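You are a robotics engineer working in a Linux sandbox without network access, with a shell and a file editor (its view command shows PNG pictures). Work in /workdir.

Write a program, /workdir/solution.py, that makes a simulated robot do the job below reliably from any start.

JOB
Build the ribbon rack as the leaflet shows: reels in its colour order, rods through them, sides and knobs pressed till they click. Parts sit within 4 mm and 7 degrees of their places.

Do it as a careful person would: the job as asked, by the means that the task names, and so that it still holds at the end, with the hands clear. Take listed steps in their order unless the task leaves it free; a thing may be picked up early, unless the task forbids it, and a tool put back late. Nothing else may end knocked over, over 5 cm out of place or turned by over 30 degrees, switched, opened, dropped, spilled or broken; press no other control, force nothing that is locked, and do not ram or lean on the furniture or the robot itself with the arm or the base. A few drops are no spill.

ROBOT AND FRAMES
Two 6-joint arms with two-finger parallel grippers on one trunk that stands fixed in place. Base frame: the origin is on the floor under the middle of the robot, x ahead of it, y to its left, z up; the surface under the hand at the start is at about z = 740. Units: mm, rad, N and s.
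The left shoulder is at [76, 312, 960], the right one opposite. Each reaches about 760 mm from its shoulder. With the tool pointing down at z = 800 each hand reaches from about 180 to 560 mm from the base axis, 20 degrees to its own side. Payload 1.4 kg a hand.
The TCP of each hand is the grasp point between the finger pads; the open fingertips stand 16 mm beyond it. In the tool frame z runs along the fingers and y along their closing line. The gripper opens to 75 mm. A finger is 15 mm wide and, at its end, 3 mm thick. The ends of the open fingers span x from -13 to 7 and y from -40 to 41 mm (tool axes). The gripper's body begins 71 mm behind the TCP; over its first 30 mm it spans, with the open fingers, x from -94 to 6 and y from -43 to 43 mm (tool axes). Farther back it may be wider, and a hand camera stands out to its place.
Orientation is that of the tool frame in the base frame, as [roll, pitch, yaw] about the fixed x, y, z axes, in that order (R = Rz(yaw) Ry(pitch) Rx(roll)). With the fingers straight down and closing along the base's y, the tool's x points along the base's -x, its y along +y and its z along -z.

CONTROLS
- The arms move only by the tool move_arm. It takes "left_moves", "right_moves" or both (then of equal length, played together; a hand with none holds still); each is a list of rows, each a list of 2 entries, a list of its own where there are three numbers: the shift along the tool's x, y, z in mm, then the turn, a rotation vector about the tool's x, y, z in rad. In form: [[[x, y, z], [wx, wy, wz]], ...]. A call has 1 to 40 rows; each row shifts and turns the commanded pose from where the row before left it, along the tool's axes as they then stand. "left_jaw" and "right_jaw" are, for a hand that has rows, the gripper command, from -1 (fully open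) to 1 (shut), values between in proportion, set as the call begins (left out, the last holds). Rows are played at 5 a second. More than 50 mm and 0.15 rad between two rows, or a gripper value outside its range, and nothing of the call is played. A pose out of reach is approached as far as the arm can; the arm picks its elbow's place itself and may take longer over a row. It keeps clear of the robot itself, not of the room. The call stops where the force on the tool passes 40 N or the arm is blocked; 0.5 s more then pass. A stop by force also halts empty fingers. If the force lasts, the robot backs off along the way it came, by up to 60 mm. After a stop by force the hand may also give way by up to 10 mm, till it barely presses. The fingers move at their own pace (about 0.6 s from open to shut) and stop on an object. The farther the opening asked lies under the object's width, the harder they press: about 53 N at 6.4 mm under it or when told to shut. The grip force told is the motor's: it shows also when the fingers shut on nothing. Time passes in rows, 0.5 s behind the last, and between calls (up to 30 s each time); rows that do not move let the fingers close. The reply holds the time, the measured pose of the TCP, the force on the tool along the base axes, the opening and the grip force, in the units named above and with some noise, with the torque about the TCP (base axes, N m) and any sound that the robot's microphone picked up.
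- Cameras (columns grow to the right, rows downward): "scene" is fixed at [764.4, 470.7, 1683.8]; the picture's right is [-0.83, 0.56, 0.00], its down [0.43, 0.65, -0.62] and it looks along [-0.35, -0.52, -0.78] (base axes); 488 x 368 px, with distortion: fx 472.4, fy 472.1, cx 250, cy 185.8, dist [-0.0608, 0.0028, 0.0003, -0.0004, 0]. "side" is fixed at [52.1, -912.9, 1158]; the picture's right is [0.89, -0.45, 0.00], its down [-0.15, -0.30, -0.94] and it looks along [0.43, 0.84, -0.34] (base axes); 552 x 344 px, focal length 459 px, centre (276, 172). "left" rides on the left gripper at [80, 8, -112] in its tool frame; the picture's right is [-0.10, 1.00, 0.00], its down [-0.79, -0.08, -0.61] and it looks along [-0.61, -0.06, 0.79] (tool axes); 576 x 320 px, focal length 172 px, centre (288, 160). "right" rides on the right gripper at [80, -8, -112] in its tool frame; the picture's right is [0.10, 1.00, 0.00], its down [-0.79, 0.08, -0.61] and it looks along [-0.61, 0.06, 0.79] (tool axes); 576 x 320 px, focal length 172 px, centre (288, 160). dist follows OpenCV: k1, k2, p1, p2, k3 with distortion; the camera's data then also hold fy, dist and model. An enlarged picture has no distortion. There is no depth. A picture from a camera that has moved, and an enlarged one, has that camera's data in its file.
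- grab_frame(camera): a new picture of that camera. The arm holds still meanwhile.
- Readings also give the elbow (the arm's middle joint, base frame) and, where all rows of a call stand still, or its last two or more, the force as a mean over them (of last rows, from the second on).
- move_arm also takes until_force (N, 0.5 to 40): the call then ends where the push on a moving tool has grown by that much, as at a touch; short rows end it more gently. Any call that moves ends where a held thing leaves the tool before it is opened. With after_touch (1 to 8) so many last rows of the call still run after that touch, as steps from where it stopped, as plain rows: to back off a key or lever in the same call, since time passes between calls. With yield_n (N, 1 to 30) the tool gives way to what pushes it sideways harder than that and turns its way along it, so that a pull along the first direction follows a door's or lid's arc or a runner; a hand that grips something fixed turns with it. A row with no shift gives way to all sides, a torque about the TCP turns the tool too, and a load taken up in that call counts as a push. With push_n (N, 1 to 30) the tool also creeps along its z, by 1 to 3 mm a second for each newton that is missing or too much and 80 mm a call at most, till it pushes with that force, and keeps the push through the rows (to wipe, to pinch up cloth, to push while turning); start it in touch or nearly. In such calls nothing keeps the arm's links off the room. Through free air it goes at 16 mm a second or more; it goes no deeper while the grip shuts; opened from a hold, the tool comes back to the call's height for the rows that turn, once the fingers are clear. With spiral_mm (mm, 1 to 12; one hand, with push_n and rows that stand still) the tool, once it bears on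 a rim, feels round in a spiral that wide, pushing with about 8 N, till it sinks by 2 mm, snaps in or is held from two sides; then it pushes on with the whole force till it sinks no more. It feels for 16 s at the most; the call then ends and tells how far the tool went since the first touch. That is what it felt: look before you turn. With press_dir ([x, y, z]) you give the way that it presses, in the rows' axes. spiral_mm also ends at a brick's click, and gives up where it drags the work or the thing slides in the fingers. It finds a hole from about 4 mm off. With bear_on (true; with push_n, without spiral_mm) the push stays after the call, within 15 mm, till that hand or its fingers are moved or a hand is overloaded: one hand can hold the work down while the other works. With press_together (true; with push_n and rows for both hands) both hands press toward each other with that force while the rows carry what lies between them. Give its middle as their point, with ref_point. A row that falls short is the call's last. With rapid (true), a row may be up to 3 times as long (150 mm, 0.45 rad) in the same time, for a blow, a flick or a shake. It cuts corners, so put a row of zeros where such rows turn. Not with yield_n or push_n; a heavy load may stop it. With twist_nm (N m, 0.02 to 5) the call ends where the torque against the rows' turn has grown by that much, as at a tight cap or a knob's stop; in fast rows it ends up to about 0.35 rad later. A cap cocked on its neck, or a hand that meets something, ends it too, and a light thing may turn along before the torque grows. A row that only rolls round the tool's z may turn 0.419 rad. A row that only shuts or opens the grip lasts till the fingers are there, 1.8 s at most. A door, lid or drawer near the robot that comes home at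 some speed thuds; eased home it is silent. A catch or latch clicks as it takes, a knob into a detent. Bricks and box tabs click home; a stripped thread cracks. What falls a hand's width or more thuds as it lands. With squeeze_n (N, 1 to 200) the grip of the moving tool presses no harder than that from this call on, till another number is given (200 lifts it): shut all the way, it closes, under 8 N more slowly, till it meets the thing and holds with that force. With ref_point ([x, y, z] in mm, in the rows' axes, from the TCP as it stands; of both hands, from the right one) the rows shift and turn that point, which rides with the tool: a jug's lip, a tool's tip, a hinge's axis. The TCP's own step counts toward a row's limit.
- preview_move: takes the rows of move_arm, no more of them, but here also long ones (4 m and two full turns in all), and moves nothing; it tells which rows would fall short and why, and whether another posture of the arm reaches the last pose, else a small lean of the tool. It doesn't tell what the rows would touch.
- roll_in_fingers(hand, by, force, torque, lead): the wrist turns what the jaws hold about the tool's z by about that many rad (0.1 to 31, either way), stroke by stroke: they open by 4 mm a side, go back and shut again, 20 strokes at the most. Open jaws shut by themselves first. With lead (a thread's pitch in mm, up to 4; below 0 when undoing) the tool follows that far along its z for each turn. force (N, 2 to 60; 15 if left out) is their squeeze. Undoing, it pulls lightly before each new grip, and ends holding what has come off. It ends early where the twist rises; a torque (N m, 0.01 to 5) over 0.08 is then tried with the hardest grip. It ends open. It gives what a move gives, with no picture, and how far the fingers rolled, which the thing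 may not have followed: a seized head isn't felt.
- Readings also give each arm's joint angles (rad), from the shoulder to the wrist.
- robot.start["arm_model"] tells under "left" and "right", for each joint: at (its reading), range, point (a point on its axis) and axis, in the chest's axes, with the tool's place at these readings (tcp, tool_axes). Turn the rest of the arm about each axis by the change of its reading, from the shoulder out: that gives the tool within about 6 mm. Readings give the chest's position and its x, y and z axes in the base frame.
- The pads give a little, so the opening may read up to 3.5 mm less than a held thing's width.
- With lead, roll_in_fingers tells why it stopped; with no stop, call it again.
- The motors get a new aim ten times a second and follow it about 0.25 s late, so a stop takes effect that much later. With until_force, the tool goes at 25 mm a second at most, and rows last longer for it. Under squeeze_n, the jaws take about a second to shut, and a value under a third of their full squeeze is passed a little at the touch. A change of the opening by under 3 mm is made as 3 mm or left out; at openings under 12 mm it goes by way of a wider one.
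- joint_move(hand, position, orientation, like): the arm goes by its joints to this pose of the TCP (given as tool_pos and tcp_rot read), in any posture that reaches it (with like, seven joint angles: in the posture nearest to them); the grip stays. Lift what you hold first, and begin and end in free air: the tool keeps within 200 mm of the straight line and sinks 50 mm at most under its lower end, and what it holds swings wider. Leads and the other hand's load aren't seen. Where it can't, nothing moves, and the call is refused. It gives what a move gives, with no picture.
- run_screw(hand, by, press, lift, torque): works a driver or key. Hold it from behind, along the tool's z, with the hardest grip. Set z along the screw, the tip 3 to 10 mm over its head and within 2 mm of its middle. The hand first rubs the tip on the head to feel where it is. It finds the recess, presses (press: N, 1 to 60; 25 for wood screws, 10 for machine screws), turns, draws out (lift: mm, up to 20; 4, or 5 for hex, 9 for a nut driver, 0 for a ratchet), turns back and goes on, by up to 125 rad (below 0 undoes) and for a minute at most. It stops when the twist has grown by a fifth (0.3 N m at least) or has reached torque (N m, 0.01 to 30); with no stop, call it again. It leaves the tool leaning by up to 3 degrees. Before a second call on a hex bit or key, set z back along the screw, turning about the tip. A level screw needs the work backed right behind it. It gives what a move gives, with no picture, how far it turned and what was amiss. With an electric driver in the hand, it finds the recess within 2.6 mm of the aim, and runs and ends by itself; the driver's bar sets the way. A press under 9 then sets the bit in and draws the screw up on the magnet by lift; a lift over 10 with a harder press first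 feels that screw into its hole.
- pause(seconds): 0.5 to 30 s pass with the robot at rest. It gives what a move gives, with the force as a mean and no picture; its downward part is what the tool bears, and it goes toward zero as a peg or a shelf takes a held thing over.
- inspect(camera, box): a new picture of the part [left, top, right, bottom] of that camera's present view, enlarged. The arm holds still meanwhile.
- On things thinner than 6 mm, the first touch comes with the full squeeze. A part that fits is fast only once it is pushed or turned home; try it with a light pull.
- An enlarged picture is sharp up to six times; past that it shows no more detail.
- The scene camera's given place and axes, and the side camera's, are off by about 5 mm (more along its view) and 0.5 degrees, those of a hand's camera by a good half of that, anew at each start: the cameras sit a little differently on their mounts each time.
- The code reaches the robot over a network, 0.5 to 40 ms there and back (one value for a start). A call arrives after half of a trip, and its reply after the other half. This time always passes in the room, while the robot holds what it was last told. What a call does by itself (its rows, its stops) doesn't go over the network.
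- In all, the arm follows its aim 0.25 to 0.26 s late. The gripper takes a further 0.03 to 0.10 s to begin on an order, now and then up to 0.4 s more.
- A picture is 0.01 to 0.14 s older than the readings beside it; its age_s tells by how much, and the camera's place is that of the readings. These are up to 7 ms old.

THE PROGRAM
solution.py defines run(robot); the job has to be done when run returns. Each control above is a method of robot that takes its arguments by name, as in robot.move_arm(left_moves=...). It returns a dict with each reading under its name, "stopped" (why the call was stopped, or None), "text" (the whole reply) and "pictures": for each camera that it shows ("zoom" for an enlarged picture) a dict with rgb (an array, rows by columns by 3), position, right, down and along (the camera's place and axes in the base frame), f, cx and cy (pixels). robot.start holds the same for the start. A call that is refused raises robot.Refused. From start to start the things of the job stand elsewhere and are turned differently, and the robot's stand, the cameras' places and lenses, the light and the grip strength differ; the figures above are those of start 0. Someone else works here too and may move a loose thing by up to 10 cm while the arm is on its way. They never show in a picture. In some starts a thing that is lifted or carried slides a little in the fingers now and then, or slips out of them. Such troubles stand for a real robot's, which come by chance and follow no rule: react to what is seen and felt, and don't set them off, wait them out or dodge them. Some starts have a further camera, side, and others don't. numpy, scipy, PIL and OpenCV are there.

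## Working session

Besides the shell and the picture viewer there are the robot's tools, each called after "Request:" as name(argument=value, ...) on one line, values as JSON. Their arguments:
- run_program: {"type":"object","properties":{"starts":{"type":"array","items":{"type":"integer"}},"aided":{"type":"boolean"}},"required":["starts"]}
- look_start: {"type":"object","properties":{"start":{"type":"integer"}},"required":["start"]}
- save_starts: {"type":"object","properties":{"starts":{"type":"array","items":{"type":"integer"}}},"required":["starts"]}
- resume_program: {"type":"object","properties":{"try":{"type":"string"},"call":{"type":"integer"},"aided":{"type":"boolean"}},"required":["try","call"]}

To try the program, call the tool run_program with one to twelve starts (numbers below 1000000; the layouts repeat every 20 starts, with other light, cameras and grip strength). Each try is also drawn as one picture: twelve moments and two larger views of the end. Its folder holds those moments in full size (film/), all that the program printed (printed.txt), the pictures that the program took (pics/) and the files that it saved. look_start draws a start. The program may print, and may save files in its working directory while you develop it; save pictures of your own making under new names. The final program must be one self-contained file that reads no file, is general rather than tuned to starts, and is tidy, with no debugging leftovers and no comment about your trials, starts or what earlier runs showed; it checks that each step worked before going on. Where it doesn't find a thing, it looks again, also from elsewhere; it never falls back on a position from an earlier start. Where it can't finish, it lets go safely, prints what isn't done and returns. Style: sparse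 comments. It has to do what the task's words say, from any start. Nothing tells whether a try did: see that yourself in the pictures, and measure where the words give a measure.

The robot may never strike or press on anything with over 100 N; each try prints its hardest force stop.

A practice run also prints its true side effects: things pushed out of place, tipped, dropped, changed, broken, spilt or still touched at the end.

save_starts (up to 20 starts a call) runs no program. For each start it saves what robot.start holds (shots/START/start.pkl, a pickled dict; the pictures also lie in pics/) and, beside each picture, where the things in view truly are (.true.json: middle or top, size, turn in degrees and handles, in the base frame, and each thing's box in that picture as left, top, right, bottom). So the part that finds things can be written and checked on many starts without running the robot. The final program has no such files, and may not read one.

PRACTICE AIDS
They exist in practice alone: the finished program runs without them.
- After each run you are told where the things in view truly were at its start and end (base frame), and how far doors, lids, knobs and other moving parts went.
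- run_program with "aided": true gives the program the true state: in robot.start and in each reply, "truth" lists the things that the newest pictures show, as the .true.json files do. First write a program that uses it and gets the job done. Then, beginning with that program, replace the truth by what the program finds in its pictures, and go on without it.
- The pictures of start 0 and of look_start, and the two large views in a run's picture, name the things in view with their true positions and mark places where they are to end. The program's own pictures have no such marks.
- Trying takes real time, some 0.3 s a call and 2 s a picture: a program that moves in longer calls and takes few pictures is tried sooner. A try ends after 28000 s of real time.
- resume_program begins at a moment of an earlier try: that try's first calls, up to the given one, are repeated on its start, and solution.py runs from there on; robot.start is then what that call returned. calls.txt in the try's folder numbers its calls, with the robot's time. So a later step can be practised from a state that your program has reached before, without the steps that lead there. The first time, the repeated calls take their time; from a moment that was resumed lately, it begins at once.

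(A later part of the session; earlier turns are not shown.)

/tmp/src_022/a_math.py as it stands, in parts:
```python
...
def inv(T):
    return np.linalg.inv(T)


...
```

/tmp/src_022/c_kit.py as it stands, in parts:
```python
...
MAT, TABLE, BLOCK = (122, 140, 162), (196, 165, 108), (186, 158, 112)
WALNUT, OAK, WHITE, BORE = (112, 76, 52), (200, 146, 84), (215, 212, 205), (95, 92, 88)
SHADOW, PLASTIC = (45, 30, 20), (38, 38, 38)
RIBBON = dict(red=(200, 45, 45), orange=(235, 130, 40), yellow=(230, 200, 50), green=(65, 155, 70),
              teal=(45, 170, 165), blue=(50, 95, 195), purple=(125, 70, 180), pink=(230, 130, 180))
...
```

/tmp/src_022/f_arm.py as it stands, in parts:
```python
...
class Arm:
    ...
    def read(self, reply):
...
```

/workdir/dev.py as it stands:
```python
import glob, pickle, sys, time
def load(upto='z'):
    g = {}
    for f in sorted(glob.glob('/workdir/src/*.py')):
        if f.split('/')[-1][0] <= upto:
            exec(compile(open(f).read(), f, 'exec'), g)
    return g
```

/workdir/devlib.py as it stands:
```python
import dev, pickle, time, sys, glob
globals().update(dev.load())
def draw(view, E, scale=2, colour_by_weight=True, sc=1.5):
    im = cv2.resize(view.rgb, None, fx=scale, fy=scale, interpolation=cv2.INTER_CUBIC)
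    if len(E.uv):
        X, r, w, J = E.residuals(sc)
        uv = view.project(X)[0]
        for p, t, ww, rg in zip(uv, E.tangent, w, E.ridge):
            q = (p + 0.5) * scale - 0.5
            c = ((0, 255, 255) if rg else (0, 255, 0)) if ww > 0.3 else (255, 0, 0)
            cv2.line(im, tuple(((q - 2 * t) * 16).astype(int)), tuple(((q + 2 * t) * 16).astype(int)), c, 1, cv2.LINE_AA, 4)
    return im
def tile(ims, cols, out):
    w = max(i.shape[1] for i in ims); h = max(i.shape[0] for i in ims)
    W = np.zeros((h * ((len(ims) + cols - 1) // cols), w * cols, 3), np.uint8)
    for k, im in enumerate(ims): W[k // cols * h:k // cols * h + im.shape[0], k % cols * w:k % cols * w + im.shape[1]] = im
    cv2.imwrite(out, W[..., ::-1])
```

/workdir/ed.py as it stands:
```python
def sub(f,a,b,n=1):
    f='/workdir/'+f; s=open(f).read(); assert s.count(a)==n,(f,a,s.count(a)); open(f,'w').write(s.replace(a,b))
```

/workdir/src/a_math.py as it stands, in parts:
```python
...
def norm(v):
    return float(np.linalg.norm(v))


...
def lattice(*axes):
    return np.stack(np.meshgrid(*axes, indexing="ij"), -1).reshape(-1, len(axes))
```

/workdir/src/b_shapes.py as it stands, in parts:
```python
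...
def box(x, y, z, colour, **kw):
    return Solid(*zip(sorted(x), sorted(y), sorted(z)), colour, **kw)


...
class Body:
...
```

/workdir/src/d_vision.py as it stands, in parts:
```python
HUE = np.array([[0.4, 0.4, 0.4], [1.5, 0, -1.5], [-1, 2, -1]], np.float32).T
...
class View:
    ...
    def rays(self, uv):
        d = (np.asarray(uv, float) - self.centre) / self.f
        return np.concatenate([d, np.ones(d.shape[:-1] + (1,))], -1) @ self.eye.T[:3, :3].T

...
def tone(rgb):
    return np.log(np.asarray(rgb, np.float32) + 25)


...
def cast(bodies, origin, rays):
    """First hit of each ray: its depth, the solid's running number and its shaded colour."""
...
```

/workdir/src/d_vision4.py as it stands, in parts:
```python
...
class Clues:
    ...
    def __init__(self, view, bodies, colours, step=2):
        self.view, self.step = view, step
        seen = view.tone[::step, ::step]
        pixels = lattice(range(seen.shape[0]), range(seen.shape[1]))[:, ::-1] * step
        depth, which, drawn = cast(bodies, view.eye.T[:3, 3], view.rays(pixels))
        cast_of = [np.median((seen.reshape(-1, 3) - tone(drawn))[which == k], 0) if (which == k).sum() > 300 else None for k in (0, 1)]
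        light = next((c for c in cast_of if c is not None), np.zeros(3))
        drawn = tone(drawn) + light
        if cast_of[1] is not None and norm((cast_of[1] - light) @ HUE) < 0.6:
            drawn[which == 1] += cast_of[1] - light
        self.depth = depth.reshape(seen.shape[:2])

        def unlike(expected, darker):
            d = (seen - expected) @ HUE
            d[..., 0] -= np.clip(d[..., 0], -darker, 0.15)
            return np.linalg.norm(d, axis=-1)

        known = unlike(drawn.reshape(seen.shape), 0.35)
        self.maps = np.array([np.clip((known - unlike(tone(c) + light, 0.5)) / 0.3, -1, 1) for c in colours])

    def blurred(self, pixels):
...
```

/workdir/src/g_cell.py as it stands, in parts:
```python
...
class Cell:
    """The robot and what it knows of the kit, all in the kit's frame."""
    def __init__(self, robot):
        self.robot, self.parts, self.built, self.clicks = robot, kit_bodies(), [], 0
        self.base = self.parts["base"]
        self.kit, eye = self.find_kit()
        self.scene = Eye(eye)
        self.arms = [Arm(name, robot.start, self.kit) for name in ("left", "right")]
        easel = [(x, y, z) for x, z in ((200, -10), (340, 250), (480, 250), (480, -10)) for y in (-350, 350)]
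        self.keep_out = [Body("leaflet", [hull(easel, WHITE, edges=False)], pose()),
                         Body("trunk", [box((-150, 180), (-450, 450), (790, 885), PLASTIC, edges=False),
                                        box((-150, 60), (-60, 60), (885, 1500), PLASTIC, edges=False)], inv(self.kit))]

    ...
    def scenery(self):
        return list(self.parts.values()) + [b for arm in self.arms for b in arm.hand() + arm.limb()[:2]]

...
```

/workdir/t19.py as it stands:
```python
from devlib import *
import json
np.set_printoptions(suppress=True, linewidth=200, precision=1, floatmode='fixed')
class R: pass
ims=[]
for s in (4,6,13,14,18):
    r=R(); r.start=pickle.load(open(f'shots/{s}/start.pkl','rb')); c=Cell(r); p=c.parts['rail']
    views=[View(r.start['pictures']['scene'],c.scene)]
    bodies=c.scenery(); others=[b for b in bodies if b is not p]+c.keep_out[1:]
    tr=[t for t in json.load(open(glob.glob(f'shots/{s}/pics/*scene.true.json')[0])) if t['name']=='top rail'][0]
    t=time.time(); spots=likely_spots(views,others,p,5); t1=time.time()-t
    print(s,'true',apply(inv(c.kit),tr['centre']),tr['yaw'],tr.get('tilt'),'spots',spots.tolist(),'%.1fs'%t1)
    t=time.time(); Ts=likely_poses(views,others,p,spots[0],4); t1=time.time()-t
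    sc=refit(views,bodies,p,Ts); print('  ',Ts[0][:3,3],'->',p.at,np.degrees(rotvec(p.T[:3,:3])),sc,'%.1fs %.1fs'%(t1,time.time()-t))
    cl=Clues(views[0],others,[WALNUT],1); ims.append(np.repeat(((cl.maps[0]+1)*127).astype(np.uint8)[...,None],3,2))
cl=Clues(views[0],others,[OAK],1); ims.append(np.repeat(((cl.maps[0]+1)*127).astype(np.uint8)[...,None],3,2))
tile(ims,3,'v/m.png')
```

View /workdir/v/m.png

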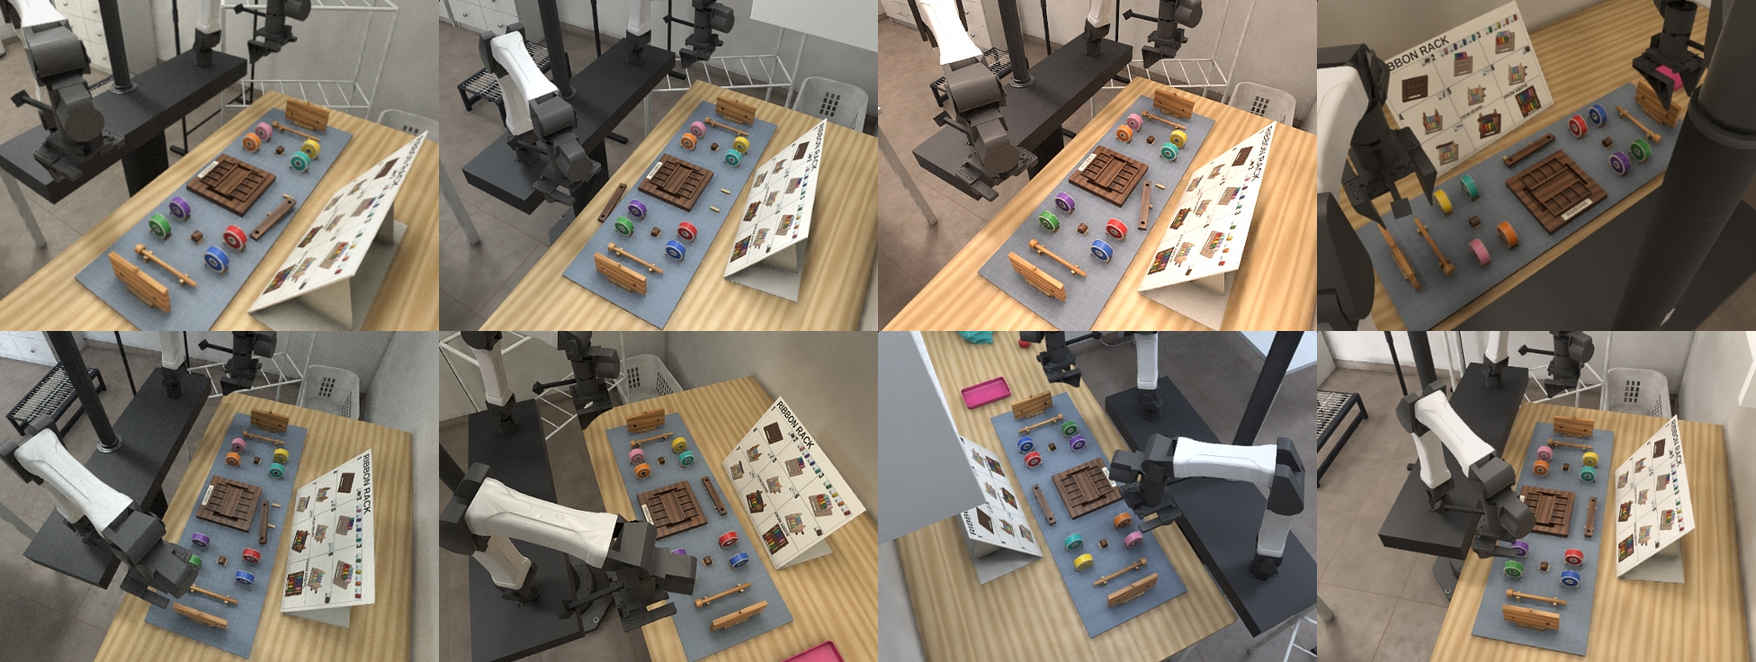

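```bash
cd /workdir; sed -i "s/true.json')\[0\])) if/true.json')[0]))['things'] if/" t19.py; python3 t19.py
```

```text
4 true [158.2 -64.3  19.9] 80.0 5 spots [[-185, -67, 30], [-185, -130, 30], [-171, -186, 44], [-31, 157, 30], [-143, -109, 72]] 0.3s
   [-204.6 -108.7   45.2] -> [-201.7 -109.6   42.4] [  28.8 -106.3  -35.9] 0.13846153846153847 0.7s 0.7s
6 true [-126.4 -156.0   -5.5] -83.0 0 spots [[256, -130, 2], [-31, 157, 44], [-185, -158, 44], [-185, -256, 30], [263, -165, 58]] 0.3s
   [ 261.3 -137.5   66.6] -> [ 266.1 -168.3   47.0] [-43.3 -12.2  13.1] 0.5833333333333334 0.7s 0.7s
13 true [138.7 -59.3  14.1] 111.0 6 spots [[-185, -4, 30], [-185, -67, 30], [242, -165, 2], [116, -165, 58], [-185, 66, 30]] 0.3s
   [-204.9  -18.0   25.8] -> [-194.0  -36.6   36.4] [-143.3   21.2    3.1] 0.2903225806451613 0.7s 0.7s
14 true [136.5 -23.9  16.8] -88.0 0 spots [[137, 17, 2], [102, 10, 58], [277, 24, 2], [74, 59, 86], [277, -116, 2]] 0.4s
   [126.9 -31.4  16.9] -> [122.0 -30.1  27.1] [  -2.4   11.4 -171.8] 0.5 0.6s 0.7s
18 true [123.1 -33.6  15.7] 101.0 32 spots [[249, -193, 2], [242, -46, 16], [109, -165, 44], [-31, 150, 44], [242, -214, 58]] 0.3s
   [ 240.3 -213.5   61.8] -> [ 240.3 -212.6   62.2] [-11.7 113.3 132.8] 0.5 0.6s 0.6s
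```

View /workdir/v/m.png

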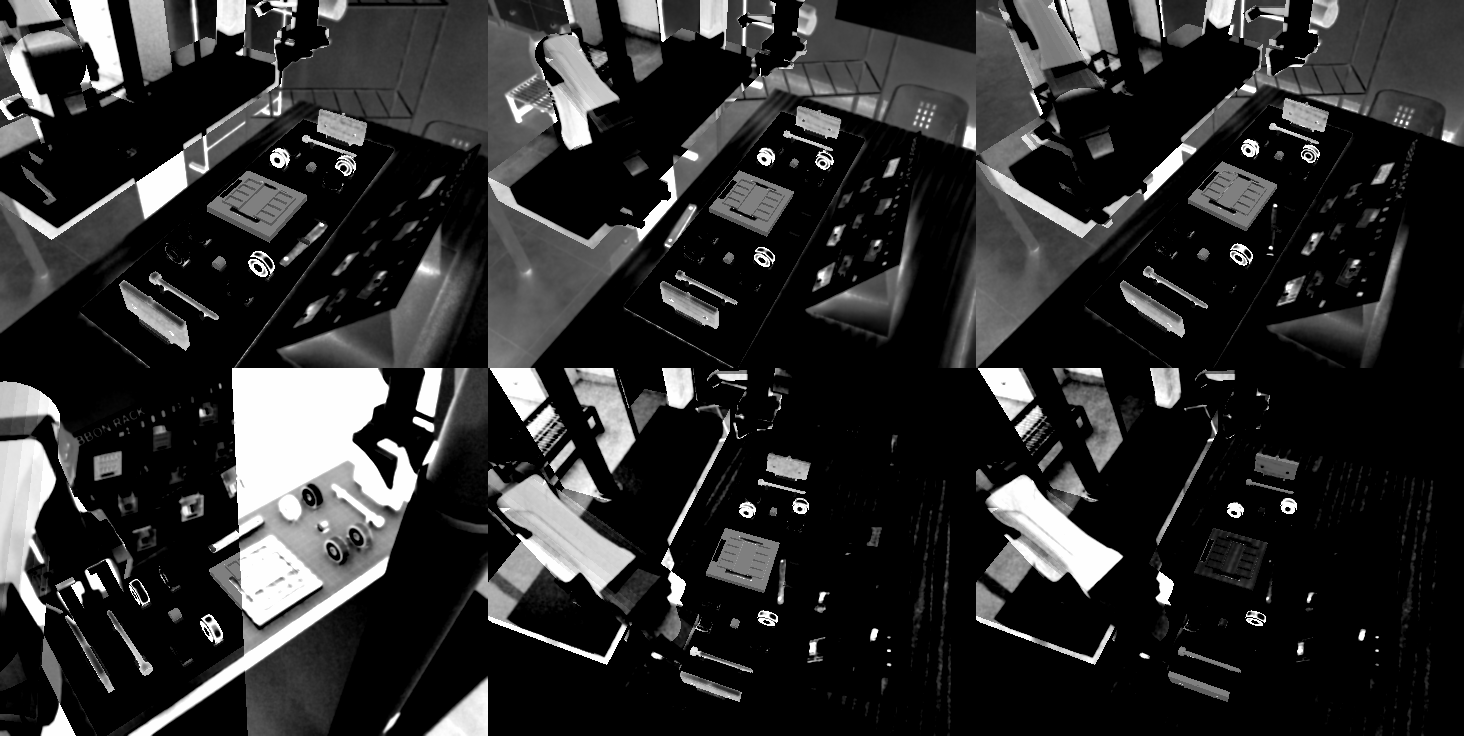

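```bash
cd /workdir; cat > t20.py <<'E'
from devlib import *
np.set_printoptions(suppress=True, linewidth=200, precision=2, floatmode='fixed')
class R: pass
D={}
for s in (0,1,2,3,5,7,8,9,10,11,12,15,16,17,19):
    r=R(); r.start=pickle.load(open(f'shots/{s}/start.pkl','rb')); c=Cell(r)
    v=View(r.start['pictures']['scene'],c.scene); bodies=c.scenery()
    h,w=v.tone.shape[:2]; px=lattice(range(h),range(w))[:,::-1]
    depth,which,drawn=cast(bodies,v.eye.T[:3,3],v.rays(px))
    cols=np.array([q.colour for b in bodies for q in b.solids])[which]
    X=v.eye.T[:3,3]+v.rays(px)*np.minimum(depth,1e4)[:,None]
    near=(X[:,0]>-150)&(X[:,0]<220)&(np.abs(X[:,1])<500)
    off=(tone(v.rgb).reshape(-1,3)-tone(drawn))
    light=np.median(off[which==0],0)
    for n,col in dict(table=TABLE,walnut=WALNUT,oak=OAK,block=BLOCK,**RIBBON).items():
        m=((cols==col).all(1)&near).reshape(h,w).astype(np.uint8); m=cv2.erode(m,np.ones((3,3))).ravel()>0
        if m.sum()>10:
            d=(off[m]-light)@HUE; D.setdefault(n,[]).append(np.r_[np.median(off[m]-light,0),np.median(d,0),np.percentile(d,84,0)/2-np.percentile(d,16,0)/2])
    D.setdefault('light',[]).append(np.r_[light,light@HUE,0,0,0])
for n,a in D.items():
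    a=np.array(a); print('%7s'%n,len(a),'rgb',np.median(a[:,:3],0),'hue',np.median(a[:,3:6],0),'between',a[:,3:6].std(0),'within',np.median(a[:,6:],0))
for n,col in dict(mat=MAT,table=TABLE,walnut=WALNUT,oak=OAK,white=WHITE,black=PLASTIC,**RIBBON).items(): print(n,tone(col)@HUE,end='; ')
E
python3 t20.py
```

```text
  table 15 rgb [-0.01  0.06  0.23] hue [ 0.11 -0.36 -0.11] between [0.04 0.02 0.01] within [0.13 0.06 0.02]
 walnut 15 rgb [0.01 0.15 0.36] hue [ 0.21 -0.50 -0.04] between [0.09 0.06 0.01] within [0.18 0.10 0.02]
    oak 15 rgb [-0.06  0.00  0.17] hue [ 0.04 -0.32 -0.10] between [0.07 0.06 0.01] within [0.16 0.14 0.03]
  block 15 rgb [-0.36 -0.28 -0.12] hue [-0.29 -0.33 -0.09] between [0.08 0.05 0.01] within [0.18 0.08 0.02]
    red 15 rgb [0.02 0.32 0.37] hue [ 0.27 -0.66  0.29] between [0.12 0.07 0.04] within [0.20 0.16 0.09]
 orange 15 rgb [-0.12 -0.02  0.31] hue [ 0.07 -0.71 -0.25] between [0.10 0.05 0.03] within [0.18 0.15 0.05]
 yellow 15 rgb [-0.02  0.04  0.31] hue [ 0.15 -0.51 -0.26] between [0.12 0.09 0.05] within [0.16 0.18 0.09]
  green 15 rgb [ 0.12 -0.05  0.19] hue [ 0.11 -0.13 -0.44] between [0.12 0.02 0.23] within [0.19 0.03 0.10]
   teal 15 rgb [0.28 0.05 0.10] hue [ 0.16  0.33 -0.32] between [0.13 0.05 0.03] within [0.20 0.11 0.07]
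   blue 15 rgb [0.20 0.11 0.05] hue [ 0.14  0.33 -0.04] between [0.11 0.06 0.01] within [0.20 0.13 0.02]
 purple 15 rgb [-0.05  0.13 -0.02] hue [ 0.02 -0.05  0.43] between [0.09 0.06 0.14] within [0.18 0.03 0.11]
   pink 15 rgb [-0.14  0.02 -0.09] hue [-0.08 -0.11  0.25] between [0.16 0.02 0.01] within [0.16 0.04 0.04]
  light 15 rgb [-0.08 -0.12 -0.25] hue [-0.15  0.26  0.02] between [0.11 0.08 0.03] within [0.00 0.00 0.00]
mat [ 6.13 -0.36 -0.01]; table [6.21 0.76 0.21]; walnut [ 5.55  0.86 -0.03]; oak [6.10 1.09 0.18]; white [6.55 0.06 0.02]; black [4.97 0.00 0.00]; red [ 5.57  1.75 -1.17]; orange [5.91 2.08 0.35]; yellow [6.11 1.84 0.97]; green [ 5.70 -0.08  1.33]; teal [ 5.91 -1.50  1.05]; blue [ 5.80 -1.61 -0.14]; purple [ 5.96 -0.47 -1.23]; pink [ 6.36  0.33 -0.78]; 
```

```bash
cd /workdir; python3 - <<'E'
from devlib import *
from ed import sub
light=np.array([-0.08,-0.12,-0.25])
off=dict(table=(-0.01,0.06,0.23),walnut=(0.01,0.15,0.36),oak=(-0.06,0,0.17),block=(-0.2,-0.12,0.04),red=(0.02,0.32,0.37),orange=(-0.12,-0.02,0.31),yellow=(-0.02,0.04,0.31),green=(0.12,-0.05,0.19),teal=(0.28,0.05,0.1),blue=(0.2,0.11,0.05),purple=(-0.05,0.13,-0.02),pink=(-0.14,0.02,-0.09),mat=(0,0,0))
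old=dict(mat=MAT,table=TABLE,walnut=WALNUT,oak=OAK,block=BLOCK,**RIBBON)
new={n:tuple(int(round(v)) for v in np.exp(tone(old[n])+light+off[n]+0.05)-25) for n in old}; print(new)
s=open('src/c_kit.py').read().split('\n')
s[1]=f"MAT, TABLE, BLOCK = {new['mat']}, {new['table']}, {new['block']}"
s[2]=f"WALNUT, OAK, WHITE, BORE = {new['walnut']}, {new['oak']}, (210, 206, 198), (95, 92, 88)"
s[4]="RIBBON = dict("+", ".join(f"{n}={new[n]}" for n in list(RIBBON)[:4])+","
s[5]="              "+", ".join(f"{n}={new[n]}" for n in list(RIBBON)[4:])+")"
open('src/c_kit.py','w').write('\n'.join(s))
sub('src/d_vision4.py','''        cast_of = [np.median((seen.reshape(-1, 3) - tone(drawn))[which == k], 0) if (which == k).sum() > 300 else None for k in (0, 1)]
        light = next((c for c in cast_of if c is not None), np.zeros(3))
        drawn = tone(drawn) + light
        if cast_of[1] is not None and norm((cast_of[1] - light) @ HUE) < 0.6:
            drawn[which == 1] += cast_of[1] - light
        self.depth = depth.reshape(seen.shape[:2])
''','''        self.depth, which, drawn = (a.reshape(seen.shape[:2] + a.shape[1:]) for a in (depth, which, tone(drawn)))
        bare = which == 0 if (which == 0).mean() > 0.05 else which <= 1
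        light = np.median((seen - drawn)[bare], 0) if bare.any() else 0
''')
sub('src/d_vision4.py','''        known = unlike(drawn.reshape(seen.shape), 0.35)
        self.maps = np.array([np.clip((known - unlike(tone(c) + light, 0.5)) / 0.3, -1, 1) for c in colours])
''','''        known = np.min([unlike(np.roll(drawn, shift, (0, 1)) + light, 0.2) for shift in lattice((-1, 0, 1), (-1, 0, 1))], 0)
        self.maps = np.array([np.clip((np.minimum(known, 0.6) - unlike(tone(c) + light, 0.45)) / 0.3, -1, 1) for c in colours])
''')
sub('src/g_cell.py','''Body("trunk", [box((-150, 180), (-450, 450), (790, 885), PLASTIC, edges=False),
                                        box((-150, 60), (-60, 60), (885, 1500), PLASTIC, edges=False)], inv(self.kit))]''','''Body("column", [box((-150, 60), (-60, 60), (885, 1500), PLASTIC, edges=False)], inv(self.kit)),
                         Body("trunk", [box((-150, 180), (-450, 450), (790, 885), PLASTIC, edges=False)], inv(self.kit))]''')
E
sed -i 's/c.keep_out\[1:\]/c.keep_out[2:]/' t19.py; python3 t19.py
```

```text
{'mat': (118, 129, 128), 'table': (187, 163, 112), 'walnut': (109, 84, 65), 'oak': (181, 134, 81), 'block': (143, 126, 92), 'red': (198, 65, 58), 'orange': (199, 117, 48), 'yellow': (218, 193, 59), 'green': (73, 135, 69), 'teal': (65, 166, 147), 'blue': (64, 100, 164), 'purple': (113, 76, 140), 'pink': (190, 122, 128)}
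4 true [157.9 -64.1  19.6] 80.0 5 spots [[158, -4, 2], [144, -67, 2], [165, -102, 44], [179, -39, 58], [249, -25, 2]] 0.4s
   [152.4 -59.2  11.1] -> [151.7 -50.1  10.4] [ -13.7 -172.9   -7.8] 0.8095238095238095 0.6s 0.7s
6 true [-127.8 -153.9   -7.9] -83.0 0 spots [[242, -18, 2], [270, -144, 2], [-136, -123, 2], [-129, -186, 2], [298, 318, 2]] 0.3s
   [247.1 -22.1  34.7] -> [248.9 -39.3  61.7] [   8.2  -99.0 -133.7] 0.54 0.6s 0.7s
13 true [137.4 -57.9  12.1] 111.0 6 spots [[123, -11, 2], [151, -67, 2], [137, -53, 58], [312, 262, 2], [242, -11, 2]] 0.4s
   [130.9 -36.8  22.7] -> [135.4 -33.6   7.5] [  15.4   -3.9 -155.8] 0.391304347826087 0.7s 0.7s
14 true [136.6 -24.0  16.5] -88.0 0 spots [[137, 17, 2], [144, -67, 2], [109, -39, 44], [95, 31, 58], [298, -151, 2]] 0.4s
   [129.7 -21.6  17.8] -> [134.9 -25.2   9.1] [-0.2  8.2  2.2] 0.8870967741935484 0.7s 0.7s
18 true [122.6 -32.5  13.8] 101.0 32 spots [[116, 3, 2], [130, -67, 2], [235, -88, 2], [116, -25, 58], [137, -109, 44]] 0.4s
   [122.0 -30.9   7.6] -> [121.7 -32.6   6.7] [ 0.1 -7.4  9.5] 0.8461538461538461 0.7s 0.7s
```

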